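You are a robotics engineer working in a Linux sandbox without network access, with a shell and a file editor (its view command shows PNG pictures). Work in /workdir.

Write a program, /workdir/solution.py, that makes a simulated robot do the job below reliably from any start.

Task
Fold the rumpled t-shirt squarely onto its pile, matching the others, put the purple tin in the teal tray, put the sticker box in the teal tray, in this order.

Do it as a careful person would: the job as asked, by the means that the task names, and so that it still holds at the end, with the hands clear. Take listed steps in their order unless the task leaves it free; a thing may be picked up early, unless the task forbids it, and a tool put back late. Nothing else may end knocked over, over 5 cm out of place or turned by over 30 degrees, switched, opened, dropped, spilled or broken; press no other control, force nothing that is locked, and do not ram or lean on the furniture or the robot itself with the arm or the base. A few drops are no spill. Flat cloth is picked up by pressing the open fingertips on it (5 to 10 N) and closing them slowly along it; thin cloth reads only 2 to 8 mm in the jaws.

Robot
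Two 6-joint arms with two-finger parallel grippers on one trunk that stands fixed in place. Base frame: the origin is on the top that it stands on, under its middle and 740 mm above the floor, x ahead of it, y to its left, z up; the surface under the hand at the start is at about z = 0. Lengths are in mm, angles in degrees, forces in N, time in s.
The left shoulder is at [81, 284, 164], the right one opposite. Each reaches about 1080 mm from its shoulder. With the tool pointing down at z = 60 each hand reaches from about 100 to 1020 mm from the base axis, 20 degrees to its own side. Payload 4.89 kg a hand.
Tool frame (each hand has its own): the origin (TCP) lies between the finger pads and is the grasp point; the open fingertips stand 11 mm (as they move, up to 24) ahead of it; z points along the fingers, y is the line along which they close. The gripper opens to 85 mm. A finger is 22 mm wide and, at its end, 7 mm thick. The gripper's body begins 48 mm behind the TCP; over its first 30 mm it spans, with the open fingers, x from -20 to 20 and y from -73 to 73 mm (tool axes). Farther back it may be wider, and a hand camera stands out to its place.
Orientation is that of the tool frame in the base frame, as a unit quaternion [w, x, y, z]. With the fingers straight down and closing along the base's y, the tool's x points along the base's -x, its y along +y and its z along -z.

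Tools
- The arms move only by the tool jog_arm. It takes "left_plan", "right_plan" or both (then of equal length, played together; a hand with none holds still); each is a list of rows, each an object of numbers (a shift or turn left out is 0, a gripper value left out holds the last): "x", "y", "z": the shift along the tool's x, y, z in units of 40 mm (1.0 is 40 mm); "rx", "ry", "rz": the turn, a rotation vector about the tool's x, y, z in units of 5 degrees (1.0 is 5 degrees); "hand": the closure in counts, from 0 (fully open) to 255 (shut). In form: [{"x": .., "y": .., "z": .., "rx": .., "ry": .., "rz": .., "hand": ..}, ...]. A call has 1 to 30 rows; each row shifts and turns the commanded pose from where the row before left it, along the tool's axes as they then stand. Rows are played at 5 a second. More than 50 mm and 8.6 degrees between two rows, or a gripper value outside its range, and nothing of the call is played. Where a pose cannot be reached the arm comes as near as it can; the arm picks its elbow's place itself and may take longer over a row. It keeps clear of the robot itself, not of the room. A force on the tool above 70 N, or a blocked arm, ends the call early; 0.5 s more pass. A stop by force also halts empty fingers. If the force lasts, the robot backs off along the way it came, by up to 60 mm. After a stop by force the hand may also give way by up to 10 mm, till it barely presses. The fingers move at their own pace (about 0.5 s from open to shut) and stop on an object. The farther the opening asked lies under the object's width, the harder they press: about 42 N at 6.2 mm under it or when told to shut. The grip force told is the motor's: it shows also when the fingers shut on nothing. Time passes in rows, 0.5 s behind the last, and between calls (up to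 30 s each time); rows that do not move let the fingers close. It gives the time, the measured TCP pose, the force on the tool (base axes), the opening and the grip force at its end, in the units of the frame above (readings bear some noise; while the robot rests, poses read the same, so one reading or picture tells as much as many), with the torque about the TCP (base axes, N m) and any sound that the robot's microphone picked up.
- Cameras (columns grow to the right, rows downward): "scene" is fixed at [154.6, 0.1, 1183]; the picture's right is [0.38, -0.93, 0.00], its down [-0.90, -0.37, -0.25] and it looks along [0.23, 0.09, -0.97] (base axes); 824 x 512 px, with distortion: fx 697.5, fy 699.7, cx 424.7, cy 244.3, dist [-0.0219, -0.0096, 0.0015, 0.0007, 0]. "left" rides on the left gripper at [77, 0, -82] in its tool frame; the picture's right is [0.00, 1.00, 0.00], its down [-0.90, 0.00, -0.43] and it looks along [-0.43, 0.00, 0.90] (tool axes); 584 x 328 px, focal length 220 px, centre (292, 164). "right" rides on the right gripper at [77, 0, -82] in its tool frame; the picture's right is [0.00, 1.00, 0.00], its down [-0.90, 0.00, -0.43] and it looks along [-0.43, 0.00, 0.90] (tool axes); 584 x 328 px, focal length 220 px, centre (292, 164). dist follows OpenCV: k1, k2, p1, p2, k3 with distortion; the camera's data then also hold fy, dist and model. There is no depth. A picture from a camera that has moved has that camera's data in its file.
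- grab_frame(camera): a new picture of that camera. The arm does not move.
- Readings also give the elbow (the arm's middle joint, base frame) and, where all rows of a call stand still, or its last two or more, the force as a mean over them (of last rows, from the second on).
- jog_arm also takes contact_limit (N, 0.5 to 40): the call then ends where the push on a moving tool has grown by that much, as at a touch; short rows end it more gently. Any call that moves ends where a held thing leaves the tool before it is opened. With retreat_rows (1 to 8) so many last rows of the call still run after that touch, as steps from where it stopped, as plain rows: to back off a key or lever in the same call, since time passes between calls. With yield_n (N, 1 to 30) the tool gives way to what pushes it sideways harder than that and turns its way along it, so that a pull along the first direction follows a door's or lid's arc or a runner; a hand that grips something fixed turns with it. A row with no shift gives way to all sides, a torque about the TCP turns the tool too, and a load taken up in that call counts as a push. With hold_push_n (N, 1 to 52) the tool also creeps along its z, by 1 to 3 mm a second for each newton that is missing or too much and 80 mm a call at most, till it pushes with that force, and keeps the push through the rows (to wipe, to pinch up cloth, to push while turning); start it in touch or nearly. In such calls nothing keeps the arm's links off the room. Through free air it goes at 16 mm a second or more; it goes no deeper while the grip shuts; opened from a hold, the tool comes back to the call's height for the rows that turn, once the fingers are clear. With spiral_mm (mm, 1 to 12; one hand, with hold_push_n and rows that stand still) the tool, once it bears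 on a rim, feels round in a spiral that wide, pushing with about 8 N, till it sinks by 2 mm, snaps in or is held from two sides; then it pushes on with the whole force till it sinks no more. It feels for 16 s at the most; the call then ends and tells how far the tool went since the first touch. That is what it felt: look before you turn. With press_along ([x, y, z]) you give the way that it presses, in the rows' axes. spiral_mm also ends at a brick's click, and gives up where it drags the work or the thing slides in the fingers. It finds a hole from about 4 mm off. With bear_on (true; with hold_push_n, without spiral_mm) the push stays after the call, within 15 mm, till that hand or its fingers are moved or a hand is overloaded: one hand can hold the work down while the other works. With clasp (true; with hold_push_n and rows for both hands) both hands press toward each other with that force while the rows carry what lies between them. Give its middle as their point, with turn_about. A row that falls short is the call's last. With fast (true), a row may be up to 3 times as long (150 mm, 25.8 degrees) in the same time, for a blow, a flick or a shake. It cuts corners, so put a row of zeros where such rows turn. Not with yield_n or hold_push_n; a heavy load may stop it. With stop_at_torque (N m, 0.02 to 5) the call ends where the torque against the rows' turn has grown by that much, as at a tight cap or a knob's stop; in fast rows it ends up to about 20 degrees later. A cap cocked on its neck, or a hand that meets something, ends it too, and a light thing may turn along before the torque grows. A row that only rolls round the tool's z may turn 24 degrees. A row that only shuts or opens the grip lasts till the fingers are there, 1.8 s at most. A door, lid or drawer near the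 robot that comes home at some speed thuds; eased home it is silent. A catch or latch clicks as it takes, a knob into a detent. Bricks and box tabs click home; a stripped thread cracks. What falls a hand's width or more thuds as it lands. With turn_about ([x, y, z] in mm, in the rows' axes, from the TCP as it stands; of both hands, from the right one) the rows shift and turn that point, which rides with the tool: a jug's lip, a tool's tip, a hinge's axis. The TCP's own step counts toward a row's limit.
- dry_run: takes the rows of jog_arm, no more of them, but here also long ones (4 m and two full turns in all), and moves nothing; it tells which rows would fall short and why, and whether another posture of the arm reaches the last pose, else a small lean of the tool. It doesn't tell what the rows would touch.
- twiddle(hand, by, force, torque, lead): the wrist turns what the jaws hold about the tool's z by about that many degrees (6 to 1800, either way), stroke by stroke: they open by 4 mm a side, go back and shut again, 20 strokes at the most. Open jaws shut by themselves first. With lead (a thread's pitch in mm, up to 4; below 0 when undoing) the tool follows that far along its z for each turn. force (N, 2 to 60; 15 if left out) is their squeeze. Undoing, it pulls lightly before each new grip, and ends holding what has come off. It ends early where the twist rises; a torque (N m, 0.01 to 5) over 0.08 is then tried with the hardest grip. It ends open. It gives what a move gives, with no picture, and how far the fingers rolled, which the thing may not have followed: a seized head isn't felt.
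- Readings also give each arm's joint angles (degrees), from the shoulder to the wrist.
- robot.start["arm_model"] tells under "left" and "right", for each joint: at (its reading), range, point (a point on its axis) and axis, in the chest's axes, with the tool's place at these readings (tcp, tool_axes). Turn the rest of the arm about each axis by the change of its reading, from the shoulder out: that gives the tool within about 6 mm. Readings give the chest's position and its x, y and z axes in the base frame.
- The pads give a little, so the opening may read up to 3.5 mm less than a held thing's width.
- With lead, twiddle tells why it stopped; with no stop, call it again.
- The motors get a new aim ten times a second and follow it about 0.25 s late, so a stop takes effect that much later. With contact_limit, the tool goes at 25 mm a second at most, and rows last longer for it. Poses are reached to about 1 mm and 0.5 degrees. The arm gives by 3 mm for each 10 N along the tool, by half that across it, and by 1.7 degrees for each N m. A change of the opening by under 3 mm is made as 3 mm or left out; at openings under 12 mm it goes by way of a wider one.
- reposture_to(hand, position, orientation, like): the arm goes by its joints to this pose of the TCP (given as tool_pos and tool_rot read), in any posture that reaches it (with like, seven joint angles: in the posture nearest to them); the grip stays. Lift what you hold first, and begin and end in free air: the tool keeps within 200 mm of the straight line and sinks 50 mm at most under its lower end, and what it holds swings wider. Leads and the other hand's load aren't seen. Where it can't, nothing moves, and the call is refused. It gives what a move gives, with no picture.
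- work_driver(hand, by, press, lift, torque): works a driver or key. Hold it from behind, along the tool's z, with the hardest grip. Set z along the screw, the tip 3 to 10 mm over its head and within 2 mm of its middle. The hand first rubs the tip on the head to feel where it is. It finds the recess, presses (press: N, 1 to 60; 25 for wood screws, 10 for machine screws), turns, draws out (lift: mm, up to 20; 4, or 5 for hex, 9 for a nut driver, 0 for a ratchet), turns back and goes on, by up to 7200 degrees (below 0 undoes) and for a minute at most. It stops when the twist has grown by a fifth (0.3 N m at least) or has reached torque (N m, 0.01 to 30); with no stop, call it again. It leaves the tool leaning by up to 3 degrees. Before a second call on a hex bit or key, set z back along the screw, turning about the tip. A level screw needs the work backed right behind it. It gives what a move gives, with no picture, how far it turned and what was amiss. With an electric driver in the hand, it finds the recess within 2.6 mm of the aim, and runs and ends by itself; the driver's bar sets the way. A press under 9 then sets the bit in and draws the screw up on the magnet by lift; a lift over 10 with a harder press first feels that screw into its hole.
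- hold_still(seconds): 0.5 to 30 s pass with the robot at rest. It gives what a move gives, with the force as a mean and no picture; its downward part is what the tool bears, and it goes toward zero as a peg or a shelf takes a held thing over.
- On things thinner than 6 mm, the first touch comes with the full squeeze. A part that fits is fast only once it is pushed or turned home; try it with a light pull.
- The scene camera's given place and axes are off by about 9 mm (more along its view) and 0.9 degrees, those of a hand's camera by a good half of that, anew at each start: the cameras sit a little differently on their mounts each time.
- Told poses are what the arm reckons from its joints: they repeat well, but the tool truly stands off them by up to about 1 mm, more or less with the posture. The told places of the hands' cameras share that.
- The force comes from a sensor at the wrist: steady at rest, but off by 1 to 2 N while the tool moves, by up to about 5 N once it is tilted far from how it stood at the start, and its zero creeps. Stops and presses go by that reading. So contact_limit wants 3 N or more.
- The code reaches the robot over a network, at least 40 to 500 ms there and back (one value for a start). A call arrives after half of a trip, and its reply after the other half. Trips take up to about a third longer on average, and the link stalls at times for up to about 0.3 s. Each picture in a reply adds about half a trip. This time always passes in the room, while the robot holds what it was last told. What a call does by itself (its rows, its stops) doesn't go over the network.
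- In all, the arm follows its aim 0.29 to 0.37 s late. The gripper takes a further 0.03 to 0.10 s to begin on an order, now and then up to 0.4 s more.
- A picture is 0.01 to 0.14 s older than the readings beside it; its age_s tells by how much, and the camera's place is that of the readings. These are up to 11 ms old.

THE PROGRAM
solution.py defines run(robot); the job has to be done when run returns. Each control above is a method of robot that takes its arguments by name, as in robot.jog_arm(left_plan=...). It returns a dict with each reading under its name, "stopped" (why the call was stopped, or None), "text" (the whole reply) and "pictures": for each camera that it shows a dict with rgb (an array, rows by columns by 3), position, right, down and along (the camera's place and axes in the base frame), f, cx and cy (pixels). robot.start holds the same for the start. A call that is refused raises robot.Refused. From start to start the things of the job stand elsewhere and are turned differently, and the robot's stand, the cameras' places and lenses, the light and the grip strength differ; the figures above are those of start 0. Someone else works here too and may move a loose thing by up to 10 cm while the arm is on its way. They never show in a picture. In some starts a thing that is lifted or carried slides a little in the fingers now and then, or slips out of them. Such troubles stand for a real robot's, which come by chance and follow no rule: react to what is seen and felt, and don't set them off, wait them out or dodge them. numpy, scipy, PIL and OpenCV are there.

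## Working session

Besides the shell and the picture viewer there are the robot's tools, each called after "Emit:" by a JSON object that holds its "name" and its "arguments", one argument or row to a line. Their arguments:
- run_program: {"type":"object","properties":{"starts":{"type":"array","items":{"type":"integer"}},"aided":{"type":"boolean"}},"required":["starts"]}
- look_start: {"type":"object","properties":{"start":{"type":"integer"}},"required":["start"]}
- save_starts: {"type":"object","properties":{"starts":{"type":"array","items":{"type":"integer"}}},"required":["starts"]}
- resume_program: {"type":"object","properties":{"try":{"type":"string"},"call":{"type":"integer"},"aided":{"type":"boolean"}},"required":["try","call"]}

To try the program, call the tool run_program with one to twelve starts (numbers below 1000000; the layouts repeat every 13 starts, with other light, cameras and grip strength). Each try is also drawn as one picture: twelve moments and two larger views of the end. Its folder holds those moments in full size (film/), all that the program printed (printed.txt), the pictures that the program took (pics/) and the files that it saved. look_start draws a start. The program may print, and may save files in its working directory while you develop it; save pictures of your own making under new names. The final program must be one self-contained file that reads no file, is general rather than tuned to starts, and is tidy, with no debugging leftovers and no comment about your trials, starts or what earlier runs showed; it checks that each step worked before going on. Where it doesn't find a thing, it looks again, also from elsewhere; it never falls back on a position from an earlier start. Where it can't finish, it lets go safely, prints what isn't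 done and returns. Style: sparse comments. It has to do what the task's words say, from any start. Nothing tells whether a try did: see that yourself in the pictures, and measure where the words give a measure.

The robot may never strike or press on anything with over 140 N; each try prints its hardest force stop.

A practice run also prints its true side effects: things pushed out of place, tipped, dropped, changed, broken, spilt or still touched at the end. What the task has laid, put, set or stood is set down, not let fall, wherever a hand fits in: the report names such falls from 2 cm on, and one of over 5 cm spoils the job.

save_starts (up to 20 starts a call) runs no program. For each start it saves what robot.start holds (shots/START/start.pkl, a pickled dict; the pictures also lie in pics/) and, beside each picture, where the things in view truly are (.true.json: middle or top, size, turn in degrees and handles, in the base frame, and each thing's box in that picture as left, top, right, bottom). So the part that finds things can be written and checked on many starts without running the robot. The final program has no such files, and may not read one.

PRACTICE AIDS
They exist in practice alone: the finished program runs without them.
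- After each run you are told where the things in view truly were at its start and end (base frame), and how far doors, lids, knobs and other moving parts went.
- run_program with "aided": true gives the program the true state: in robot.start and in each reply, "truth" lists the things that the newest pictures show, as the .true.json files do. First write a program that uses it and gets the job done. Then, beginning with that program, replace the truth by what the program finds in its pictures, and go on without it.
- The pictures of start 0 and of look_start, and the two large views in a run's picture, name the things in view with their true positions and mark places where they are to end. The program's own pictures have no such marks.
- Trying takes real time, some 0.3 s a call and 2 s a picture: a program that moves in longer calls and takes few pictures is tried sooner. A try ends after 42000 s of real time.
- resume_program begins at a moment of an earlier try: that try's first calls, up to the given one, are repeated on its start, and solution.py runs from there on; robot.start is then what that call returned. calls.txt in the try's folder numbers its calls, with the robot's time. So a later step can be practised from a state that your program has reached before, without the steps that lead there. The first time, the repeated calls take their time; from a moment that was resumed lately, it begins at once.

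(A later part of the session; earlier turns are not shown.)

```bash
cd /workdir; cat src/d_see.py src/e_scene.py src/i_items.py dev/dbg.py dev/mk.sh dev/lg.sh dev/ks.py dev/kz.py
```

```text
# Top views share one grid: rows run towards the robot, columns to its right.
CORNER, CELL, SHAPE = vec(900, 900), 2.0, (480, 900)
GRID = CORNER - CELL * np.moveaxis(np.indices(SHAPE), 0, -1)

# Colours as log(red / green) and log(green / blue), less those of the table.
TINTS = {"table": (0, 0), "cloth": (0.32, 0.04), "grey": (-0.27, -0.45),
         "purple tin": (0, -0.78), "sticker box": (-0.48, -0.78), "teal tray": (-1.0, -0.48)}


def disc(mm):
    return cv2.getStructuringElement(cv2.MORPH_ELLIPSE, (2 * round(mm / CELL) + 1,) * 2)


def grown(mask, mm):
    return (cv2.dilate if mm > 0 else cv2.erode)(mask.astype(np.uint8), disc(abs(mm))) > 0


def opened(mask, mm):
    return grown(grown(mask, -mm), mm)


def closed(mask, mm):
    return grown(grown(mask, mm), -mm)


def blobs(mask, least=0):
    """The connected parts of a mask with at least this area in square mm, the largest first."""
    _, labels, stats, _ = cv2.connectedComponentsWithStats(mask.astype(np.uint8))
    area = stats[1:, cv2.CC_STAT_AREA] * CELL ** 2
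    return [labels == i + 1 for i in np.argsort(-area)[:12] if area[i] >= least]


def filled(points):
    hull = cv2.convexHull(np.round((CORNER - points) / CELL)[:, ::-1].astype(np.int32))
    return cv2.fillConvexPoly(np.zeros(SHAPE, np.uint8), hull, 1) > 0


def sample(image, xy, order=0):
    return ndi.map_coordinates(image, ((CORNER - xy) / CELL).T, order=order, mode="nearest")


class Rect:
    def __init__(self, centre, axis, length, width, top=0.0):
        self.centre, self.axis, self.length, self.width, self.top = centre, axis, length, width, top

    @classmethod
    def around(cls, mask):
        centre, (w, h), angle = cv2.minAreaRect(GRID[mask].astype(np.float32))
        return cls(vec(*centre), bearing(angle + 90 * (h > w)), max(w, h) + CELL, min(w, h) + CELL)

    def local(self, xy):
        return (xy - self.centre) @ np.stack([self.axis, perp(self.axis)], 1)

    def at(self, along, across):
        return self.centre + along * self.axis + across * perp(self.axis)

    def mask(self, margin=0.0):
        return (np.abs(self.local(GRID)) < vec(self.length, self.width) / 2 + margin).all(-1)


class View:
    """A hand camera's picture; mount is the correction of the camera's turn and place."""

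    def __init__(self, picture, hand, mount=np.zeros(6)):
        self.picture, self.hand, self.mount = picture, hand, mount
        self.logs = np.log(cv2.GaussianBlur(picture["rgb"].astype(np.float32), (0, 0), 0.7) + 4)
        self.tint = -np.diff(self.logs, axis=2)
        wood = self.tint[(np.abs(self.tint - (0.33, 0.44)) < (0.13, 0.2)).all(2) & (self.logs[..., 1] > 3.8)]
        self.tint -= np.median(wood, 0) if len(wood) > 500 else vec(0.33, 0.44)
        self.free = self.past_fingers()

    def frame(self, mount=None):
        mount = self.mount if mount is None else mount
        axes = np.array([self.picture[k] for k in ("right", "down", "along")], float).T
        return vec(*self.picture["position"]) + axes @ mount[3:], axes @ Rot.from_rotvec(np.radians(mount[:3])).as_matrix()

    def pixels(self, points, mount=None):
        origin, axes = self.frame(mount)
        p, d = self.picture, (points - origin) @ axes
        x, y = np.moveaxis(d[..., :2] / np.maximum(d[..., 2:], 1e-3), -1, 0)
        if p.get("dist") is not None:
            k1, k2, p1, p2, k3 = p["dist"]
            r2 = np.minimum(x * x + y * y, 2.5)
            k = 1 + r2 * (k1 + r2 * (k2 + r2 * k3))
            x, y = x * k + 2 * p1 * x * y + p2 * (r2 + 2 * x * x), y * k + p1 * (r2 + 2 * y * y) + 2 * p2 * x * y
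        return np.stack([p["cx"] + p["f"] * x, p["cy"] + p.get("fy", p["f"]) * y], -1)

    def past_fingers(self):
        """The pixels that the hand's own open fingers leave free."""
        p, free = self.picture, np.ones(self.logs.shape[:2], np.uint8)
        for side in (1, -1):
            outline = vec((0.36, 0.12), (0.62, 0.14), (0.9, 0.4), (2, 0.8), (2, 1), (0, 1), (0, 0.6), (0.34, 0.57)) * (side, 1)
            cv2.fillPoly(free, [np.round(outline * p["f"] + (p["cx"], p["cy"])).astype(np.int32)], 0)
        return free

    def top(self, z=0.0):
        return Top(self, z)


class Top:
    """A view redrawn from straight above, as if all lay at height z."""

    def __init__(self, view, z):
        uv = view.pixels(np.dstack([GRID, np.full(SHAPE, z)])).astype(np.float32)
        self.seen = cv2.remap(view.free, uv, None, cv2.INTER_NEAREST) > 0
        self.tint = cv2.remap(view.tint, uv, None, cv2.INTER_LINEAR)
        self.light = cv2.remap(view.logs[..., 1], uv, None, cv2.INTER_LINEAR)
        nearest = np.argmin([((self.tint - t) ** 2).sum(2) for t in np.float32(list(TINTS.values()))], 0)
        self.has = {name: (nearest == i) & self.seen for i, name in enumerate(TINTS)}


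def calibrate(views, table):
    """Finds how the cameras sit on their mounts from the table's grain in overlapping views."""
    grain, good = [], []
    for view in views:
        top = view.top()
        bare = grown(top.has["table"] & table & (np.linalg.norm(GRID - view.frame()[0][:2], axis=2) < 520), -5).astype(np.float32)
        blur = [cv2.GaussianBlur(top.light * bare, (0, 0), s) / (cv2.GaussianBlur(bare, (0, 0), s) + 1e-3) for s in (1, 5)]
        grain.append(np.clip(blur[0] - blur[1], -0.06, 0.06) * bare)
        good.append(cv2.blur(bare, (41, 41)) > 0.85)
    pairs, steps = [], np.moveaxis(np.mgrid[-10:11, -10:11], 0, -1)
    for i, j in itertools.combinations(range(len(views)), 2):
        found = []
        for r, c in np.argwhere((good[i] & good[j])[30:-30:25, 30:-30:25]) * 25 + 30:
            score = cv2.matchTemplate(grain[j][r - 30:r + 31, c - 30:c + 31], grain[i][r - 20:r + 21, c - 20:c + 21], cv2.TM_CCOEFF_NORMED)
            if score.max() > 0.6:
                weight = np.exp((score - score.max()) * 25)[..., None]
                shift = (steps * weight).sum((0, 1)) / weight.sum()
                spread = np.einsum("abi,abj->ij", (steps - shift) * weight, steps - shift) / weight.sum() * CELL ** 2
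                value, axes = np.linalg.eigh(spread)
                found.append((GRID[r, c], GRID[r, c] - shift * CELL, (axes / (0.5 + value / 4)).T))
        if found:
            pairs.append((i, j, *map(np.array, zip(*found))))

    def moved(view, xy, mounts):
        (p, R), (q, S) = view.frame(), view.frame(mounts[HANDS.index(view.hand)])
        rays = (np.c_[xy, np.zeros(len(xy))] - p) @ R @ S.T
        return q[:2] - rays[:, :2] * q[2] / rays[:, 2:]

    def misfit(x):
        mounts = x.reshape(2, 6)
        apart = [np.einsum("nij,nj->ni", w, moved(views[i], p, mounts) - moved(views[j], q, mounts)).ravel() for i, j, p, q, w in pairs]
        return np.concatenate([*apart, (mounts / (0.3, 0.3, 0.3, 3, 3, 3)).ravel()])

    return dict(zip(HANDS, least_squares(misfit, np.zeros(12), loss="soft_l1", x_scale="jac").x.reshape(2, 6)))


def mean_of(tops, layer):
    return sum(layer(top) * top.seen for top in tops) / np.maximum(sum(top.seen.astype(np.float32) for top in tops), 1)


def shares(views, z=0.0):
    """For each colour, the share of the views that show it at each place; and where any view sees."""
    tops = [view.top(z) for view in views]
    return {name: mean_of(tops, lambda top: top.has[name]) for name in TINTS}, np.any([top.seen for top in tops], 0)


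def find_table(views):
    bare = blobs(opened(shares(views)[0]["table"] > 0.5, 8))[0]
    x, y = GRID[..., 0], GRID[..., 1]
    far = np.median(np.where(bare, x, 0).max(0)[np.abs(y[0]) < 300])
    rows = (x[:, 0] > far - 300) & (x[:, 0] < far - 20)
    left, right = np.median(np.where(bare, y, 0).max(1)[rows]), np.median(np.where(bare, y, 0).min(1)[rows])
    return (x > 0) & (x < far - 3) & (y < left - 3) & (y > right + 3)


def print_height(views, points):
    """The height at which the views agree best about the print on the cloth."""
    def spread(z):
        where = np.c_[points, np.full(len(points), z)]
        return np.std([ndi.map_coordinates(view.tint[..., 0], view.pixels(where).T[::-1], order=1) for view in views], 0).mean()

    return min(np.arange(10.0, 130, 2), key=spread)


def pile_outline(views, near, z):
    cloth = (shares(views, z)[0]["cloth"] > 0.6) & near
    return opened(ndi.binary_fill_holes(closed(cloth, 6)), 6)


class Scene:
    """What stands where on the table."""

    def __init__(self, a):
        self.a, self.mounts = a, dict.fromkeys(HANDS, np.zeros(6))
        views = []
        for shift in (0, -60, -120):
            for x, y, z, yaw in ((520, 250, 430, 90), (500, 240, 430, 0), (290, 250, 480, 0), (520, 200, 430, -90)):
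                views += self.look({h: (vec(x, SIDE[h] * y + shift, z), down(SIDE[h] * yaw), 85) for h in HANDS})
            if self.survey(views):
                return
        raise Trouble("the pile was not found")

    def look(self, poses):
        travel(self.a, poses)
        return [View(self.a.robot.grab_frame(camera=h)["pictures"][h], h, self.mounts[h]) for h in poses]

    def look_at_pile(self, centre):
        return [self.look({"right": (vec(*(centre + (155, side)), 340), down(0, 30, (-1, 0)), 85)})[0] for side in (-70, 70)]

    def survey(self, views):
        self.table = find_table(views)
        for _ in range(2):
            self.mounts = calibrate(views, self.table)
            for view in views:
                view.mount = self.mounts[view.hand]
        share, seen = shares(views)
        cloths = [filled(GRID[part]) for part in blobs(closed(opened((share["cloth"] > 0.4) & self.table, 6), 8), 12000)]
        board = [(share["grey"] > 0.4)[grown(part, 16) & ~part].mean() for part in cloths]
        if max(board, default=0) < 0.15:
            return False
        patch = cloths.pop(int(np.argmax(board)))
        things = self.table & seen & opened(share["table"] < 0.3, 6) & (GRID[..., 0] > 135)
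        for part in cloths:
            things &= ~grown(part, 30)
        self.heights = LOW * things
        for part in blobs(things & ~grown(patch, 60) & (share["grey"] > 0.4), 20000):
            self.heights[filled(GRID[part])] = 92
        self.a.height = lambda xy: sample(self.heights, xy)
        self.seen_at = {name: GRID[part].mean(0) for name in ("purple tin", "sticker box", "teal tray")
                        for part in blobs(opened((share[name] > 0.4) & self.table, 4), 500)[:1]}
        self.plan_room(GRID[patch].mean(0)[1])
        return self.find_pile(patch)

    def plan_room(self, beside):
        """Finds the free lane beside the pile, and the line in it on which the shirt is folded."""
        x, y = GRID[:, 0, 0], GRID[0, :, 1]
        self.far = GRID[self.table][:, 0].max()
        free = (self.table & (self.heights == 0))[(x > 150) & (x < self.far - 40)].all(0)
        lanes, count = ndi.label(free)
        lane = y[lanes == 1 + np.argmax([(lanes == i + 1).sum() for i in range(count)])]
        self.right, self.left = lane.min(), lane.max()
        self.middle = max(min(0.0, self.left - 265), self.right + 180)

    def find_pile(self, patch):
        """The pile's top becomes a rectangle whose axis runs from the collar to the fold."""
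        views = self.look_at_pile(GRID[patch].mean(0))
        top = print_height(views, GRID[grown(patch, -30)])
        parts = blobs(pile_outline(views, grown(patch, 45) & self.table, top - 8), 25000)
        if not parts:
            return False
        self.pile = Rect.around(parts[0])
        mark = grown(parts[0], -15) & (shares(views, top)[0]["cloth"] < 0.4)
        if not mark.any():
            return False
        self.pile.axis, self.pile.top = self.pile.axis * np.sign(self.pile.local(GRID[mark])[:, 0].mean()), top
        self.heights[self.pile.mask(5)] = top
        keep("pile", views)
        return True

    def shirt(self):
        """Looks at the free lane with both hands, from further places where the shirt isn't wholly seen."""
        room, views = self.table & ~self.pile.mask(18), []
        for x, y in ((450, self.middle), (330, self.middle - 120), (570, self.middle + 40), (450, self.middle - 280)):
            views += self.look({h: (vec(x, min(y, 120) + SIDE[h] * 160, 440), down(-90 * SIDE[h]), 85) for h in HANDS})
            share, seen = shares(views)
            cloth = (share["cloth"] > 0.6) & room
            for part in blobs(closed(opened(cloth, 4), 5), 5000)[:1]:
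                if seen[grown(part, 10)].all():
                    keep("shirt", views)
                    return Shirt(part, share["grey"] > 0.6, [view.top(3) for view in views])
        return None
TALL = {"purple tin": 18, "sticker box": 20, "teal tray": 22}
AREA = {"purple tin": 1960, "sticker box": 3150, "teal tray": 16500}


def spot(scene, view, name):
    """The thing's rectangle where this view shows all of it."""
    top = view.top(TALL[name] * (0.9 if name == "teal tray" else 0.6))
    for part in blobs(closed(opened(top.has[name] & scene.table, 2), 8), 0.3 * AREA[name]):
        hull = filled(GRID[part])
        if 0.75 < hull.sum() * CELL ** 2 / AREA[name] < 1.5 and top.seen[grown(hull, 5)].all():
            rect = Rect.around(hull)
            rect.centre = GRID[hull].mean(0)
            scene.seen_at[name] = rect.centre
            return rect
    return None


def find(scene, name):
    """Looks straight down on a thing where it was last seen, then over the table."""
    sweep = [(vec(x, y), 400) for y in (scene.right - 150, scene.right + 150) for x in (540, 300)]
    for _ in range(3):
        for place, z in [(scene.seen_at[name], z) for z in (230, 400) if name in scene.seen_at] + sweep:
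            view = scene.look({"right": (vec(*(place + (40, 0)), z), down(0, 8, (-1, 0)), 85)})[0]
            rect = spot(scene, view, name)
            keep(name.split()[-1], [view])
            if rect and norm(rect.centre - view.frame()[0][:2]) < 0.3 * z + 20:
                return rect, view
            if rect:
                break
    raise Trouble(f"the {name} was not found")


def lies_in(thing, tray):
    reach = np.abs(tray.local(GRID[thing.mask(-7)])).max(0)
    return (reach < vec(tray.length, tray.width) / 2 + 3).all()


def grasp_yaw(thing, name, view, tray):
    """The turn of the hand that leaves most room for the fingers beside the thing."""
    clutter = opened(~view.top(10).has["table"], 3) & ~thing.mask(7)
    room = cv2.distanceTransform((~clutter).astype(np.uint8), cv2.DIST_L2, 3) * CELL
    yaws = heading(tray.axis) + np.arange(0, 180, 15.0) if name == "purple tin" else [heading(thing.axis)]

    def score(yaw):
        fingers = [thing.centre + s * (thing.width / 2 + 12) * perp(bearing(yaw)) + t * bearing(yaw) for s in (1, -1) for t in (-9, 9)]
        return min(sample(room, np.array(fingers)).min(), 22) - abs(wrap(yaw - heading(tray.axis), 180)) / 90

    return wrap(max(yaws, key=score) - 30, 180) + 30


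def pick(scene, name, thing, yaw):
    """Centres the hand over the thing, takes it gently and lifts it; returns the height at which it was taken."""
    a, h = scene.a, "right"
    view = scene.look({h: (vec(*thing.centre, 110), down(yaw), 85)})[0]
    keep("over", [view])
    now = spot(scene, view, name)
    if not now or norm(now.centre - thing.centre) > 8 or name != "purple tin" and abs(wrap(heading(now.axis) - yaw, 180)) > 8:
        raise Trouble(f"the {name} has been moved")
    width, z = thing.width, 24
    a.move({h: ((*now.centre, 55), None, width + 12)})
    if not a.move({h: ((*now.centre, z),)}, step=10, contact_limit=8):
        raise Trouble(f"the fingers landed on the {name}")
    for gap in np.arange(width + 1, width - 14, -3.1):
        a.move({h: (None, None, gap)})
        if a.last[h + "_gripper_force"] > 10:
            break
    else:
        raise Trouble(f"the {name} was missed")
    a.move({h: ((*now.centre, 95),)}, step=25)
    return z


def put_in_tray(scene, name, beside=None):
    a, h = scene.a, "right"
    for _ in range(7):
        try:
            tray, _ = find(scene, "teal tray")
            other = find(scene, beside)[0] if beside else None
            thing, view = find(scene, name)
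            trace("ITEM", name, thing.centre, round(heading(thing.axis)), thing.length, thing.width, "tray", tray.centre, round(heading(tray.axis)), tray.length, tray.width)
            if lies_in(thing, tray):
                return
            yaw = grasp_yaw(thing, name, view, tray)
            z = pick(scene, name, thing, yaw)
            along = -np.sign(tray.local(other.centre)[0]) * 37 if other else np.sign(tray.axis[1]) * 45
            place, yaw = tray.at(along, 0), wrap(heading(tray.axis) - yaw, 180) + yaw
            a.move({h: ((*place, 95), down(yaw))}, {h: ((*place, z + 30),)}, step=25, spin=5)
            a.move({h: ((*place, z - 3),)}, step=5, contact_limit=4)
            if a.pos(h)[2] > z + 11:
                raise Trouble(f"the {name} met something over the tray")
            a.move({h: (None, None, a.opening[h] + 9)})
            rise(a, [h], 110)
            scene.seen_at[name] = place
        except Trouble as why:
            trace("TROUBLE", why)
            put_back(scene, name)
    raise Trouble(f"the {name} would not go in the tray")


def put_back(scene, name):
    """Sets a thing that is still held down where it was taken."""
    a, h = scene.a, "right"
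    if a.last[h + "_gripper_force"] > 8 and a.opening[h] > 20:
        a.move({h: ((*a.pos(h)[:2], 95),)}, {h: ((*scene.seen_at[name], 95),)}, {h: ((*scene.seen_at[name], 55),)}, step=25)
        a.move({h: ((*scene.seen_at[name], 20),)}, step=5, contact_limit=4)
        a.move({h: (None, None, a.opening[h] + 9)})
    rise(a, [h], 110)
import time, os, pickle
START = int(os.getcwd().split('start')[-1].split('_')[0]) if 'start' in os.getcwd() else 0
LOG = open('log.txt', 'w')
def ii(v): return [int(round(x)) for x in v]
def trace(*a): print(*a, file=LOG, flush=True)
def shirt_truth(r):
    for t in r.get('truth', {}).get('things', []) if isinstance(r.get('truth'), dict) else r.get('truth', []):
        if 'own_corners' in t: return t
CALLS, LAST = [0], [{}]
def trace_move(a, part, kw):
    r = a.last
    s = f"    #{CALLS[0]} t={r['clock']} w={time.time() % 100000:.0f} n={len(next(iter(part.values())))} {kw or ''} "
    for h in part:
        s += f"| {h[0]} {ii(r[h+'_tool_pos'])} e={ii(np.array(r[h+'_tool_pos']) - part[h][-1][0])} F={r[h+'_contact_force']} g={r[h+'_finger_gap']}/{r[h+'_gripper_force']} "
    if r['stopped']: s += 'STOP ' + r['stopped']
    extra = [l for l in r['text'].split('\n') if not l.startswith(('left_', 'right_', 'chest', 'clock', 'left joints', 'right joints', 'stops so far', 'hardest press')) and l != r['stopped']]
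    trace(s, extra or '')
    t = shirt_truth(r)
    if t: trace('          ', [ii(c) for c in t['own_corners']], ii(t['neck']), t['lies_open'], t['top_z'])
class Counted:
    def __init__(self, robot):
        self.robot, self.Refused = robot, robot.Refused
        self.start = dict(robot.start)
        if 'arm_model' not in self.start:
            self.start['arm_model'] = pickle.load(open('/workdir/shots/0/start.pkl', 'rb'))['arm_model']
    def __getattr__(self, name):
        def call(**kw):
            CALLS[0] += 1
            r = getattr(self.robot, name)(**kw)
            LAST[0] = {**LAST[0], **r}
            return r
        return call
KEPT = [0]
def keep(tag, views):
    KEPT[0] += 1
    pickle.dump([(v.picture, v.hand, v.mount) for v in views], open(f'k{KEPT[0]:02d}_{tag}.pkl', 'wb'))
    trace('KEEP', KEPT[0], tag, 'call', CALLS[0], 't', LAST[0].get('clock'), shirt_truth(LAST[0]) if tag in ('shirt', 'stacked') else '')
def keep_scene(scene):
    pickle.dump({k: vars(v) if k == 'pile' else v for k, v in vars(scene).items() if k != 'a'}, open('scene.pkl', 'wb'))
def load_scene(a, path):
    sc = Scene.__new__(Scene); sc.a = a
    vars(sc).update(pickle.load(open(path, 'rb'))); sc.pile = Rect(**sc.pile)
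    a.height = lambda xy: sample(sc.heights, xy)
    return sc
cd /workdir; (cat src/[a-y]_*.py dev/dbg.py; for f in "$@"; do cat dev/$f; done) > solution.py; python3 -m py_compile solution.py; date
grep -v "^           \[" runs/$1/log.txt | sed 's/ w=[0-9]*//; s/; the commanded pose is now the measured one//' | cut -c1-${2:-230}
exec(open('/workdir/dev/load.py').read())
def views_of(f): return [View(*v) for v in pickle.load(open(f,'rb'))]
def blend(V,z=0):
    num=0; den=0
    for v in V:
        w=v.top(z).seen*np.exp(-np.linalg.norm(GRID-v.frame()[0][:2],axis=2)/25)
        num=num+rgb(v,z)*w[...,None]; den=den+w
    return (num/np.maximum(den,1e-30)[...,None]).astype(np.uint8)
def tile(f,sc,size):
    V=views_of(f)
    if 'stacked' in f or 'pile' in f:
        im=Image.fromarray(blend(V,65)); c=sc['pile']['centre']; half=100
        P=Rect(**sc['pile']); ImageDraw.Draw(im).polygon([tuple(((CORNER-P.at(a*P.length/2,b*P.width/2))/CELL)[::-1]) for a,b in ((1,1),(1,-1),(-1,-1),(-1,1))],outline='cyan')
    else: im=Image.fromarray(blend(V)); c=vec(430,sc['middle']); half=165
    r,k=((CORNER-c)/CELL).astype(int)
    return im.crop((k-half,r-half,k+half,r+half)).resize((size,size),Image.LANCZOS)
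if __name__=='__main__':
    run=sys.argv[1]; starts=sys.argv[2].split(','); size=int(sys.argv[3]) if len(sys.argv)>3 else 200
    sl=slice(*[int(x) if x else None for x in sys.argv[4].split(':')]) if len(sys.argv)>4 else slice(None)
    per=1800//size; rows=[]
    for s in starts:
        d=f'/workdir/runs/{run}_start{s}'
        sc=pickle.load(open(d+'/scene.pkl','rb'))
        fs=[f for f in sorted(glob.glob(d+'/k*.pkl')) if f.endswith(('shirt.pkl','stacked.pkl'))][sl]
        T=[]
        for f in fs:
            t=tile(f,sc,size); ImageDraw.Draw(t).text((3,3),f'{s} {f.split("/")[-1][1:3]}'); T.append(t)
        rows+=[T[i:i+per] for i in range(0,len(T),per)]
    if len(sys.argv)>5:
        T=sum(rows,[]); rows=[T[i:i+per] for i in range(0,len(T),per)]
    W=Image.new('RGB',(size*max(map(len,rows)),size*len(rows)))
    for i,row in enumerate(rows):
        for j,t in enumerate(row): W.paste(t,(j*size,i*size))
    W.save('/workdir/pics/v.png')
exec(open('/workdir/dev/ks.py').read().split("if __name__")[0])
# kz.py RUN size cols s:k,k,k s:k ...
run,size,cols=sys.argv[1],int(sys.argv[2]),int(sys.argv[3]); T=[]
for item in sys.argv[4:]:
    s,ks=item.split(':'); d=f'/workdir/runs/{run}_start{s}' if '_' not in s else f'/workdir/runs/{s.replace("_","_start")}'
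    sc=pickle.load(open(d+'/scene.pkl','rb'))
    for k in ks.split(','):
        f=glob.glob(f'{d}/k{int(k):02d}_*.pkl')[0]
        if 'shirt' in f:
            r,c=((CORNER-vec(440,sc['middle']))/CELL).astype(int); im=blend(views_of(f))[r-125:r+125,c-125:c+125].astype(float)
            t=Image.fromarray(np.clip(im*125/np.median(im[...,0])*1.35,0,255).astype(np.uint8)).resize((size,size),Image.LANCZOS)
        else: t=tile(f,sc,size)
        ImageDraw.Draw(t).text((3,3),f'{s} {k}'); T.append(t)
W=Image.new('RGB',(size*cols,size*((len(T)+cols-1)//cols)))
for i,t in enumerate(T): W.paste(t,(i%cols*size,i//cols*size))
W.save('/workdir/pics/v.png')
```

```bash
cd /workdir; ls runs | tail -30; ls runs/019_start68; cat runs/019_start68/log.txt | cut -c1-220 | head -150
```

```text
013_start10
014_start40
014_start45
014_start46
014_start48
014_start49
014_start51
015_start45
016_start52
016_start53
016_start55
016_start58
016_start59
016_start61
016_start62
016_start64
017_start0
018_start65
019_start66
019_start67
019_start68
019_start69
019_start70
019_start71
019_start72
019_start73
019_start74
019_start75
019_start76
019_start77
calls.txt
film
film.png
k01_pile.pkl
k02_shirt.pkl
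k03_shirt.pkl
k04_shirt.pkl
k05_shirt.pkl
k06_shirt.pkl
k07_shirt.pkl
k08_shirt.pkl
k09_shirt.pkl
k10_shirt.pkl
k11_stacked.pkl
k12_tray.pkl
k13_tin.pkl
k14_over.pkl
k15_tray.pkl
k16_tin.pkl
k17_tray.pkl
k18_tin.pkl
k19_box.pkl
k20_over.pkl
k21_tray.pkl
k22_tin.pkl
k23_box.pkl
log.txt
pics
printed.txt
scene.pkl
solution.py
    #2 t=3.6 w=75670 n=13  | l [520, 251, 430] e=[0, 1, 0] F=[-0.4, 0.0, -0.6] g=85.1/0.1 | r [520, -250, 430] e=[0, 0, 0] F=[0.5, 0.3, -0.3] g=85.1/0.1  
           [[591, 45, 1], [519, 36, 1], [463, 139, 1], [567, -36, 1]] [428, 63, 5] 0.2 111.0
    #6 t=7.7 w=75675 n=13  | l [500, 240, 429] e=[0, 0, -1] F=[0.3, 0.3, 0.2] g=85.1/0.1 | r [499, -240, 430] e=[-1, 0, 0] F=[0.1, -0.1, 0.0] g=85.1/0.1  
           [[591, 45, 1], [519, 36, 1], [463, 139, 1], [567, -36, 1]] [428, 63, 5] 0.2 111.0
    #10 t=10.4 w=75679 n=6  | l [290, 250, 480] e=[0, 0, 0] F=[0.4, -0.1, -0.2] g=85.1/0.1 | r [289, -250, 480] e=[-1, 0, 0] F=[0.6, -0.2, 0.0] g=85.1/0.1  
           [[591, 45, 1], [519, 36, 1], [463, 139, 1], [567, -36, 1]] [428, 63, 5] 0.2 111.0
    #14 t=14.8 w=75684 n=13  | l [520, 200, 429] e=[0, 0, -1] F=[-0.6, -0.1, -0.2] g=85.1/0.0 | r [520, -200, 430] e=[0, 0, 0] F=[-0.2, -0.1, 0.3] g=85.1/0.0  
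           [[591, 45, 1], [519, 36, 1], [463, 139, 1], [567, -36, 1]] [428, 63, 5] 0.2 111.0
    #18 t=25.5 w=75718 n=12  | l [400, 285, 469] e=[0, 0, -1] F=[0.2, -0.5, 0.0] g=29.6/0.1  
           [[591, 45, 1], [519, 36, 1], [463, 139, 1], [567, -36, 1]] [428, 63, 5] 0.2 111.0
    #19 t=29.2 w=75722 n=14  | r [408, -295, 340] e=[0, 0, 0] F=[-0.5, -0.3, 0.4] g=85.1/0.0  
           [[591, 45, 1], [519, 36, 1], [463, 139, 1], [567, -36, 1]] [428, 63, 5] 0.2 111.0
    #22 t=31.5 w=75724 n=5  | r [408, -155, 340] e=[-1, 1, 0] F=[-0.8, -0.8, -0.1] g=85.1/0.1  
           [[591, 45, 1], [519, 36, 1], [463, 139, 1], [567, -36, 1]] [428, 63, 5] 0.2 111.0
KEEP 1 pile call 23 t 31.5 
SCENE [ 269.67877197 -224.44207764] -3.094055175781264 224.10818481445312 181.2518310546875 48.0 lane -102.0 360.0 78.0 {'purple tin': array([ 604.67697063, -258.0618238 ]), 'sticker box': array([ 592.32925473, -361.2191
    #25 t=36.3 w=75731 n=14  | l [450, 238, 439] e=[0, 0, -1] F=[-0.5, 0.4, -0.1] g=85.1/0.0 | r [450, -81, 440] e=[0, 1, 0] F=[0.2, -0.3, -0.2] g=85.1/0.1  
           [[591, 45, 1], [519, 36, 1], [463, 139, 1], [567, -36, 1]] [428, 63, 5] 0.2 111.0
KEEP 2 shirt call 27 t 36.3 {'name': 'orange t-shirt', 'centre': [512.0, 41.0, 32.0], 'corners': [[414.0, 85.0, 2.0], [583.0, -59.0, 4.0], [613.0, -10.0, 4.0], [464.0, 158.0, 8.0]], 'top_z': 111.0, 'own_corners': [[591.0
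STAGE 0 heap area 28772.0 hem None up None
    #30 t=41.3 w=75742 n=12  | r [429, -430, 449] e=[-1, 0, -1] F=[-0.1, 0.5, 0.4] g=30.3/0.1  
           [[591, 45, 1], [519, 36, 1], [463, 139, 1], [567, -36, 1]] [428, 63, 5] 0.2 111.0
    #31 t=44.8 w=75745 n=13  | l [517, 48, 189] e=[0, 0, -1] F=[-0.4, -0.2, 0.0] g=50.3/0.1  
           [[591, 45, 1], [519, 36, 1], [463, 139, 1], [567, -36, 1]] [428, 63, 5] 0.2 111.0
    #32 t=46.3 w=75756 n=3  | l [517, 48, 75] e=[0, 0, 0] F=[0.1, -0.1, 0.1] g=50.3/0.1  
           [[591, 45, 1], [519, 36, 1], [463, 139, 1], [567, -36, 1]] [428, 63, 5] 0.2 84.0
    #33 t=48.3 w=75805 n=1  | l [517, 48, 75] e=[0, 0, 0] F=[-0.1, 0.0, 0.5] g=7.8/24.6  
           [[592, 44, 1], [519, 36, 1], [465, 138, 1], [567, -36, 1]] [428, 63, 5] 0.2 85.0
    #34 t=50.6 w=75865 n=7  | l [580, 78, 319] e=[0, 0, -1] F=[-0.2, 0.5, -1.6] g=7.8/24.3  
           [[627, 105, 152], [590, 54, 201], [520, 126, 149], [674, 99, 53]] [502, 92, 121] 0.13 329.0
    #35 t=52.1 w=75899 n=3  | l [580, 78, 319] e=[0, 0, -1] F=[-0.3, 0.4, -1.5] g=7.8/24.5  
           [[626, 109, 152], [590, 56, 201], [522, 130, 149], [662, 110, 53]] [503, 95, 121] 0.13 329.0
    #36 t=55.1 w=75996 n=11  | l [280, 78, 38] e=[0, 0, 4] F=[3.0, -0.1, 9.6] g=7.8/23.8  
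           [[428, 102, 2], [369, 54, 15], [344, 149, 5], [538, 74, 3]] [370, 90, 1] 0.26 60.0
    #37 t=57.3 w=76063 n=1  | l [279, 78, 39] e=[-1, 0, 5] F=[0.4, 0.1, 0.1] g=30.3/0.0  
           [[427, 102, 2], [369, 54, 15], [343, 149, 5], [537, 73, 2]] [368, 90, 1] 0.26 61.0
    #38 t=58.8 w=76094 n=2  | l [279, 78, 119] e=[-1, 0, 0] F=[-0.2, 0.6, -0.9] g=30.3/0.1  
           [[428, 102, 2], [370, 54, 14], [343, 149, 5], [538, 73, 2]] [368, 90, 2] 0.26 64.0
    #40 t=60.0 w=76096 n=1  | l [279, 78, 150] e=[-1, 0, 0] F=[0.0, -0.2, -0.6] g=30.3/0.0  
           [[428, 102, 2], [370, 54, 14], [343, 149, 5], [538, 73, 2]] [368, 90, 2] 0.26 64.0
    #42 t=63.7 w=76099 n=13  | l [450, 238, 441] e=[0, 0, 1] F=[-0.5, -0.2, -0.2] g=85.1/0.1 | r [450, -82, 439] e=[0, 0, -1] F=[0.0, -0.7, 0.0] g=85.1/0.0  
           [[428, 102, 2], [370, 54, 14], [343, 149, 5], [538, 73, 2]] [368, 90, 2] 0.26 64.0
KEEP 3 shirt call 44 t 63.7 {'name': 'orange t-shirt', 'centre': [349.0, 77.0, 19.0], 'corners': [[232.0, 36.0, 16.0], [478.0, -3.0, 1.0], [540.0, 84.0, 2.0], [296.0, 168.0, 5.0]], 'top_z': 64.0, 'own_corners': [[428.0, 
STAGE 1 drawn area 32136.0 hem None up None
    #47 t=69.4 w=76106 n=12  | r [431, -430, 449] e=[1, 0, -1] F=[-0.1, -0.1, 0.1] g=30.0/0.1  
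           [[428, 102, 2], [370, 54, 14], [343, 149, 5], [538, 73, 2]] [368, 90, 2] 0.26 64.0
    #48 t=73.1 w=76109 n=14  | l [520, 79, 102] e=[0, 0, 0] F=[0.6, -0.1, -0.1] g=26.3/0.1  
           [[428, 102, 2], [370, 54, 14], [343, 149, 5], [538, 73, 2]] [368, 90, 2] 0.26 64.0
    #49 t=74.4 w=76117 n=2  | l [520, 80, 33] e=[0, 0, 0] F=[-0.3, 0.3, 0.0] g=26.3/0.0  
           [[428, 102, 2], [370, 54, 14], [343, 149, 5], [538, 73, 1]] [368, 90, 2] 0.26 64.0
    #50 t=81.7 w=76272 n=6 {'hold_push_n': 7} | l [520, 79, 27] e=[0, 0, -6] F=[0.1, -0.7, 7.2] g=4.1/5.8  
           [[429, 103, 2], [370, 55, 15], [343, 149, 5], [541, 77, 3]] [368, 90, 2] 0.26 63.0
    #51 t=85.3 w=76332 n=14  | l [669, 80, 557] e=[1, 2, -3] F=[0.3, 0.5, -1.0] g=2.2/38.2  
           [[757, 19, 201], [676, 137, 29], [705, 73, 56], [693, 73, 545]] [703, 7, 292] 0.13 546.0
    #52 t=86.8 w=76346 n=3  | l [669, 80, 557] e=[1, 2, -3] F=[0.3, 0.1, -1.2] g=2.2/37.9  
           [[759, 61, 196], [651, 110, 27], [694, 88, 57], [693, 73, 545]] [718, 28, 288] 0.12 546.0
    #53 t=91.2 w=76401 n=18  | l [194, 78, 34] e=[-1, 0, 0] F=[0.7, 0.0, 1.2] g=2.2/38.0  
           [[517, 41, 45], [642, 122, 11], [649, 98, 15], [214, 75, 15]] [427, 18, 17] 0.38 45.0
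    #54 t=92.5 w=76412 n=1  | l [195, 78, 33] e=[0, 0, -1] F=[0.4, 0.0, 0.0] g=30.3/0.0  
           [[517, 42, 44], [642, 122, 11], [649, 98, 14], [215, 67, 18]] [428, 18, 16] 0.38 45.0
    #55 t=93.7 w=76422 n=2  | l [195, 78, 118] e=[0, 0, -1] F=[0.0, 0.2, -0.6] g=30.3/0.0  
           [[517, 42, 44], [642, 122, 11], [649, 98, 14], [198, 72, 30]] [428, 18, 16] 0.39 45.0
    #57 t=95.0 w=76428 n=1  | l [194, 78, 148] e=[-1, 0, -2] F=[-0.3, -0.1, -0.8] g=30.3/0.0  
           [[517, 42, 44], [642, 122, 11], [649, 98, 14], [197, 72, 30]] [428, 18, 16] 0.39 45.0
    #59 t=98.7 w=76431 n=13  | l [451, 239, 438] e=[1, 1, -2] F=[-0.4, -0.5, -0.1] g=85.1/0.1 | r [451, -82, 440] e=[1, 0, 0] F=[0.0, -0.7, 0.4] g=85.1/0.0  
           [[517, 42, 44], [642, 122, 11], [649, 98, 14], [197, 72, 30]] [428, 18, 16] 0.39 45.0
KEEP 4 shirt call 61 t 98.7 {'name': 'orange t-shirt', 'centre': [444.0, 80.0, 13.0], 'corners': [[190.0, 95.0, 11.0], [207.0, 45.0, 13.0], [651.0, 83.0, 14.0], [544.0, 192.0, 2.0]], 'top_z': 45.0, 'own_corners': [[517.0
STAGE 2 hung area 53088.0 hem None up None
    #64 t=104.9 w=76438 n=14  | l [637, 92, 101] e=[-1, 0, -2] F=[-0.3, -0.2, 0.1] g=25.9/0.0 | r [203, 84, 102] e=[0, 1, -1] F=[0.1, -0.3, 0.7] g=26.3/0.1  
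           [[517, 42, 44], [642, 122, 11], [649, 98, 14], [197, 72, 30]] [428, 18, 16] 0.39 45.0
    #65 t=106.1 w=76442 n=2  | l [637, 92, 30] e=[-1, 0, -3] F=[-0.1, -0.1, 0.1] g=25.9/0.1 | r [202, 84, 33] e=[-1, 1, 0] F=[-0.1, -0.3, 0.7] g=26.3/0.1  
           [[517, 42, 44], [636, 120, 9], [650, 100, 7], [200, 75, 7]] [428, 18, 16] 0.39 45.0
    #66 t=113.4 w=76560 n=6 {'hold_push_n': 7} | l [637, 92, 28] e=[0, 0, -5] F=[-0.9, 0.7, 6.8] g=3.0/37.9 | r [202, 84, 27] e=[0, 1, -6] F=[-0.8, -1.2, 6.4] g=4.8/4.9  
           [[518, 42, 44], [637, 109, 7], [651, 94, 3], [200, 83, 3]] [428, 18, 17] 0.37 45.0
    #67 t=120.3 w=76673 n=30  | l [242, 397, 396] e=[-1, 1, -4] F=[-0.1, 0.4, -0.5] g=2.2/37.8 | r [598, 190, 398] e=[0, -3, -2] F=[0.6, 0.1, 0.4] g=3.0/37.7  
           [[599, 220, 59], [315, 355, 37], [231, 402, 370], [602, 196, 374]] [441, 336, 272] 0.2 385.0
    #68 t=122.3 w=76701 n=6  | l [212, 336, 395] e=[-1, 1, -5] F=[-0.1, 0.4, -0.5] g=2.2/38.1 | r [628, 332, 398] e=[0, -3, -2] F=[0.1, 0.5, 0.2] g=3.0/38.0  
           [[614, 362, 56], [300, 343, 39], [200, 335, 369], [637, 346, 381]] [427, 385, 278] 0.19 396.0
    #69 t=123.8 w=76720 n=3  | l [212, 336, 395] e=[-1, 1, -5] F=[-0.2, 0.4, -0.6] g=2.2/37.5 | r [628, 332, 398] e=[0, -3, -2] F=[0.1, 0.4, 0.3] g=3.0/37.2  
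           [[615, 345, 55], [300, 345, 39], [200, 335, 370], [637, 346, 381]] [427, 385, 278] 0.19 396.0
    #70 t=125.2 w=76739 n=3  | l [205, 336, 395] e=[-1, 0, -5] F=[0.5, -0.1, -0.7] g=2.2/37.9 | r [635, 331, 398] e=[1, -3, -2] F=[0.0, 0.6, 0.4] g=3.0/37.5  
           [[614, 347, 58], [300, 344, 43], [193, 335, 369], [645, 346, 381]] [429, 379, 288] 0.18 396.0
    #71 t=126.7 w=76758 n=3  | l [198, 336, 396] e=[-1, 0, -4] F=[1.0, -0.8, -1.0] g=2.2/37.8 | r [642, 332, 398] e=[1, -3, -2] F=[-0.7, 0.5, 0.0] g=3.0/38.0  
           [[611, 343, 60], [297, 344, 48], [186, 335, 370], [652, 346, 382]] [429, 374, 300] 0.16 397.0
    #72 t=128.2 w=76778 n=3  | l [191, 336, 396] e=[-1, 1, -4] F=[1.5, -0.2, -0.5] g=2.2/37.2 | r [648, 331, 398] e=[0, -3, -2] F=[-1.4, 0.6, 0.4] g=3.0/37.9  
           [[608, 340, 64], [296, 343, 53], [179, 335, 370], [658, 346, 381]] [429, 376, 313] 0.16 397.0
    #73 t=129.6 w=76801 n=3  | l [184, 336, 395] e=[-1, 1, -5] F=[2.3, 0.1, -0.7] g=2.2/37.8 | r [656, 331, 398] e=[0, -3, -2] F=[-2.0, 0.7, 0.2] g=3.0/38.1  
           [[607, 337, 70], [296, 343, 60], [172, 335, 370], [666, 346, 382]] [430, 380, 330] 0.17 397.0
    #74 t=133.5 w=76861 n=14  | l [184, -52, 30] e=[-1, 0, -4] F=[0.7, 0.6, 0.3] g=2.2/38.0 | r [655, -54, 31] e=[-1, -2, -3] F=[-0.9, 0.7, 1.5] g=3.0/38.0  
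           [[609, 250, 2], [286, 265, 5], [171, -52, 5], [654, -53, 6]] [422, 22, 6] 0.77 23.0
    #75 t=134.7 w=76879 n=1  | l [183, -52, 29] e=[-1, 0, -5] F=[-0.1, -0.1, -0.4] g=30.3/0.0 | r [655, -54, 31] e=[-1, -1, -3] F=[-0.2, 0.0, 0.6] g=30.0/0.1  
           [[609, 250, 2], [285, 264, 5], [179, -64, 4], [655, -39, 6]] [423, 24, 6] 0.77 24.0
    #76 t=136.1 w=76893 n=2  | l [183, -52, 116] e=[-1, 0, -4] F=[-0.8, 0.0, -0.5] g=30.3/0.0 | r [654, -54, 115] e=[-1, -1, -4] F=[-0.3, -0.1, -0.2] g=30.0/0.0  
           [[609, 250, 2], [285, 264, 5], [180, -64, 6], [658, -40, 22]] [423, 24, 6] 0.77 24.0
    #78 t=137.5 w=76894 n=1  | l [183, -51, 146] e=[-1, 0, -4] F=[0.0, -0.2, -1.1] g=30.3/0.0 | r [655, -55, 146] e=[0, -2, -4] F=[0.1, -0.1, 0.0] g=30.0/0.1  
           [[609, 250, 2], [285, 264, 5], [180, -64, 6], [658, -40, 22]] [423, 24, 6] 0.77 24.0
    #80 t=141.4 w=76897 n=14  | l [448, 238, 435] e=[-2, 0, -5] F=[-0.5, -0.9, -1.0] g=85.1/0.2 | r [449, -84, 436] e=[-1, -2, -4] F=[0.4, 0.3, -0.1] g=85.1/0.1  
           [[609, 250, 2], [285, 264, 5], [180, -64, 6], [658, -40, 22]] [423, 24, 6] 0.77 24.0
KEEP 5 shirt call 82 t 141.4 {'name': 'orange t-shirt', 'centre': [434.0, 50.0, 5.0], 'corners': [[285.0, 264.0, 5.0], [180.0, -64.0, 6.0], [671.0, -59.0, 6.0], [609.0, 250.0, 2.0]], 'top_z': 24.0, 'own_corners': [[609.0
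STAGE 3 laid area 114592.0 hem [[289, 263], [606, 252]] up True
    #85 t=147.2 w=76905 n=15  | l [305, 245, 98] e=[-1, 0, -5] F=[-0.3, -0.2, 0.0] g=31.8/0.1 | r [587, 234, 101] e=[0, -2, -2] F=[0.0, -0.1, 0.8] g=32.6/0.1  
           [[609, 250, 2], [285, 264, 5], [180, -64, 6], [658, -40, 22]] [423, 24, 6] 0.77 24.0
    #86 t=148.6 w=76911 n=2  | l [305, 245, 29] e=[-1, 0, -4] F=[-0.1, 0.2, 0.2] g=31.8/0.0 | r [588, 234, 31] e=[0, -1, -2] F=[-0.3, -0.3, 0.6] g=32.6/0.1  
           [[609, 250, 2], [283, 263, 2], [180, -64, 6], [658, -40, 22]] [423, 24, 6] 0.77 24.0
    #87 t=156.3 w=77085 n=7 {'hold_push_n': 7} | l [306, 244, 27] e=[0, 0, -6] F=[0.6, -1.4, 6.0] g=4.1/5.8 | r [588, 234, 26] e=[0, -1, -7] F=[-1.5, -0.8, 8.0] g=4.4/7.1  
           [[608, 236, 2], [282, 253, 1], [183, -59, 7], [658, -36, 22]] [424, 34, 6] 0.74 24.0
    #88 t=162.0 w=77164 n=24  | l [739, 207, 496] e=[1, -2, -4] F=[-0.3, -0.3, -0.6] g=3.7/4.8 | r [741, -54, 496] e=[3, 0, -4] F=[0.1, 0.7, 0.0] g=4.4/5.9  
           [[750, -69, 471], [755, 223, 462], [782, 257, 139], [759, -71, 137]] [781, 88, 67] 0.16 487.0
    #89 t=163.5 w=77183 n=3  | l [739, 208, 496] e=[0, -2, -4] F=[-0.4, -0.1, -0.7] g=3.7/4.4 | r [741, -53, 496] e=[3, 0, -4] F=[0.0, 0.6, -0.1] g=4.4/5.9  
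           [[750, -69, 470], [754, 224, 462], [754, 260, 136], [754, -71, 136]] [761, 88, 65] 0.17 487.0
    #90 t=164.9 w=77202 n=3  | l [739, 214, 496] e=[1, -2, -4] F=[-0.4, -0.6, -0.2] g=3.7/4.6 | r [741, -60, 495] e=[3, 0, -5] F=[0.2, 0.9, 0.1] g=4.4/5.4  
           [[750, -76, 470], [754, 231, 461], [762, 262, 136], [758, -72, 136]] [752, 88, 67] 0.15 486.0
    #91 t=166.4 w=77221 n=3  | l [739, 221, 496] e=[1, -2, -4] F=[-0.2, -0.7, -0.5] g=3.7/4.2 | r [740, -67, 495] e=[3, 0, -5] F=[0.4, 0.9, -0.1] g=4.4/5.6  
           [[750, -83, 470], [754, 237, 462], [767, 265, 136], [765, -73, 136]] [749, 88, 68] 0.13 486.0
    #92 t=167.8 w=77239 n=3  | l [739, 228, 496] e=[0, -1, -4] F=[-0.2, -1.1, -0.5] g=3.7/4.3 | r [740, -73, 495] e=[3, 0, -5] F=[0.1, 1.8, 0.2] g=4.4/6.6  
           [[750, -89, 470], [754, 243, 461], [763, 265, 136], [765, -78, 136]] [752, 87, 70] 0.13 486.0
    #93 t=172.1 w=77297 n=17  | l [250, 228, 33] e=[-1, 0, -1] F=[0.9, -2.1, 2.4] g=4.1/6.0 | r [250, -73, 33] e=[0, 0, -1] F=[0.5, 1.6, 1.3] g=4.4/6.5  
           [[252, -93, 9], [264, 246, 7], [554, 321, 7], [558, -143, 12]] [639, 85, 2] 0.9 22.0
    #94 t=173.4 w=77311 n=1  | l [250, 228, 32] e=[-1, 0, -2] F=[0.1, -0.5, 0.1] g=30.0/0.0 | r [250, -74, 33] e=[0, -1, -1] F=[0.1, 0.0, 0.6] g=30.3/0.0  
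           [[254, -90, 15], [272, 236, 4], [547, 321, 7], [557, -143, 12]] [639, 86, 2] 0.9 19.0
    #95 t=174.6 w=77322 n=2  | l [250, 229, 117] e=[0, 0, -2] F=[0.1, -0.4, -0.8] g=30.0/0.1 | r [250, -73, 118] e=[0, 0, -1] F=[0.0, -0.4, -0.2] g=30.3/0.0  
           [[253, -90, 15], [265, 232, 11], [547, 321, 7], [557, -143, 12]] [639, 86, 2] 0.9 18.0
    #97 t=175.8 w=77324 n=1  | l [250, 228, 148] e=[0, -1, -2] F=[0.3, -0.6, -0.9] g=30.0/0.1 | r [250, -73, 148] e=[0, 0, -2] F=[-0.1, 0.2, -0.3] g=30.3/0.1  
           [[253, -90, 15], [265, 232, 11], [547, 321, 7], [557, -143, 12]] [639, 86, 2] 0.9 18.0
    #99 t=181.9 w=77329 n=25  | l [450, 236, 438] e=[0, -2, -2] F=[-0.3, -0.2, -0.9] g=85.1/0.0 | r [452, -82, 438] e=[2, 0, -2] F=[-0.5, -0.2, 0.0] g=85.1/0.2  
           [[253, -90, 15], [265, 232, 11], [547, 321, 7], [557, -143, 12]] [639, 86, 2] 0.9 18.0
KEEP 6 shirt call 101 t 181.9 {'name': 'orange t-shirt', 'centre': [439.0, 81.0, 4.0], 'corners': [[242.0, -88.0, 17.0], [552.0, -154.0, 8.0], [542.0, 329.0, 3.0], [245.0, 235.0, 15.0]], 'top_z': 18.0, 'own_corners': [[2
STAGE 4 hemmed area 137092.0 hem [[238, -90], [243, 233]] up False
spread [240, 71] 1.6 L 407 W 324 neck 17 full 1.0 sleeves 219 creased 0.117 slack 0.0
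    #104 t=186.3 w=77334 n=10  | l [259, 215, 101] e=[-1, 0, -2] F=[0.3, -0.4, 0.0] g=31.8/0.1 | r [256, -73, 102] e=[0, 0, -1] F=[-0.3, 0.3, 0.4] g=31.8/0.1  
           [[253, -90, 15], [265, 232, 11], [547, 321, 7], [557, -143, 12]] [639, 86, 2] 0.9 18.0
    #105 t=187.6 w=77340 n=2  | l [259, 215, 32] e=[-1, 0, -1] F=[-0.7, -0.1, 1.3] g=31.8/0.6 | r [256, -74, 33] e=[0, -1, 0] F=[0.0, 0.3, 0.8] g=31.8/0.1  
           [[250, -89, 12], [264, 233, 10], [547, 321, 7], [557, -143, 12]] [639, 86, 2] 0.9 18.0
    #106 t=195.7 w=77473 n=7 {'hold_push_n': 7} | l [260, 215, 27] e=[0, 0, -6] F=[-2.0, 0.4, 11.4] g=4.8/7.5 | r [256, -73, 27] e=[0, 0, -6] F=[-0.9, -1.0, 6.8] g=5.2/5.5  
           [[257, -92, 4], [259, 231, 24], [547, 321, 7], [557, -143, 12]] [638, 87, 2] 0.9 24.0
    #107 t=200.4 w=77534 n=19  | l [737, 212, 496] e=[-1, 0, -4] F=[-0.6, -0.1, -0.5] g=4.8/7.2 | r [738, -59, 498] e=[0, -3, -2] F=[0.3, 0.4, 0.3] g=2.2/38.1  
           [[746, -73, 476], [737, 227, 492], [766, 256, 159], [756, -72, 161]] [815, 97, 99] 0.24 492.0
    #108 t=201.8 w=77552 n=3  | l [737, 212, 496] e=[-1, 0, -4] F=[-0.8, 0.0, -0.4] g=4.8/7.0 | r [738, -59, 497] e=[0, -3, -3] F=[0.1, 0.5, -0.3] g=2.2/38.1  
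           [[746, -73, 476], [737, 227, 492], [743, 254, 159], [713, -56, 163]] [784, 97, 94] 0.18 492.0
    #109 t=203.3 w=77568 n=3  | l [737, 219, 496] e=[-1, 0, -4] F=[-0.5, -0.4, -0.6] g=4.8/7.4 | r [738, -65, 497] e=[0, -2, -3] F=[0.7, 0.8, -0.4] g=2.2/37.6  
           [[745, -79, 475], [737, 234, 492], [730, 262, 158], [706, -69, 164]] [767, 96, 94] 0.15 492.0
    #110 t=204.7 w=77587 n=3  | l [738, 225, 496] e=[0, -1, -4] F=[-0.3, -0.4, -0.6] g=4.8/7.2 | r [738, -72, 498] e=[0, -2, -2] F=[0.4, 1.1, -0.4] g=2.2/37.7  
           [[746, -87, 476], [737, 241, 492], [730, 266, 158], [709, -76, 164]] [769, 95, 96] 0.14 493.0
    #111 t=206.2 w=77604 n=3  | l [738, 229, 496] e=[0, 0, -4] F=[-0.4, -1.1, -0.7] g=4.8/6.8 | r [739, -76, 497] e=[1, -3, -3] F=[0.4, 2.0, -0.3] g=2.2/37.9  
           [[746, -90, 475], [737, 244, 492], [731, 266, 158], [705, -74, 164]] [768, 94, 97] 0.14 493.0
    #112 t=210.5 w=77660 n=17  | l [248, 229, 31] e=[-2, 0, -3] F=[0.2, -1.7, -0.1] g=4.8/7.3 | r [250, -74, 32] e=[0, -1, -2] F=[0.7, 1.2, 0.3] g=2.2/38.4  
           [[251, -91, 10], [247, 245, 29], [514, 271, 1], [512, -90, 1]] [630, 104, 2] 0.87 38.0
    #113 t=211.7 w=77677 n=1  | l [249, 229, 31] e=[-1, 0, -3] F=[0.0, -0.4, -0.4] g=30.0/0.1 | r [250, -74, 31] e=[0, -1, -3] F=[0.3, 0.0, 0.3] g=30.3/0.1  
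           [[240, -81, 14], [238, 234, 26], [514, 271, 1], [512, -90, 1]] [630, 104, 2] 0.91 37.0
    #114 t=213.0 w=77691 n=2  | l [249, 229, 116] e=[-1, 0, -3] F=[-0.2, 0.0, -1.1] g=30.0/0.0 | r [250, -74, 116] e=[0, -1, -3] F=[-0.4, 0.1, 0.0] g=30.3/0.0  
```

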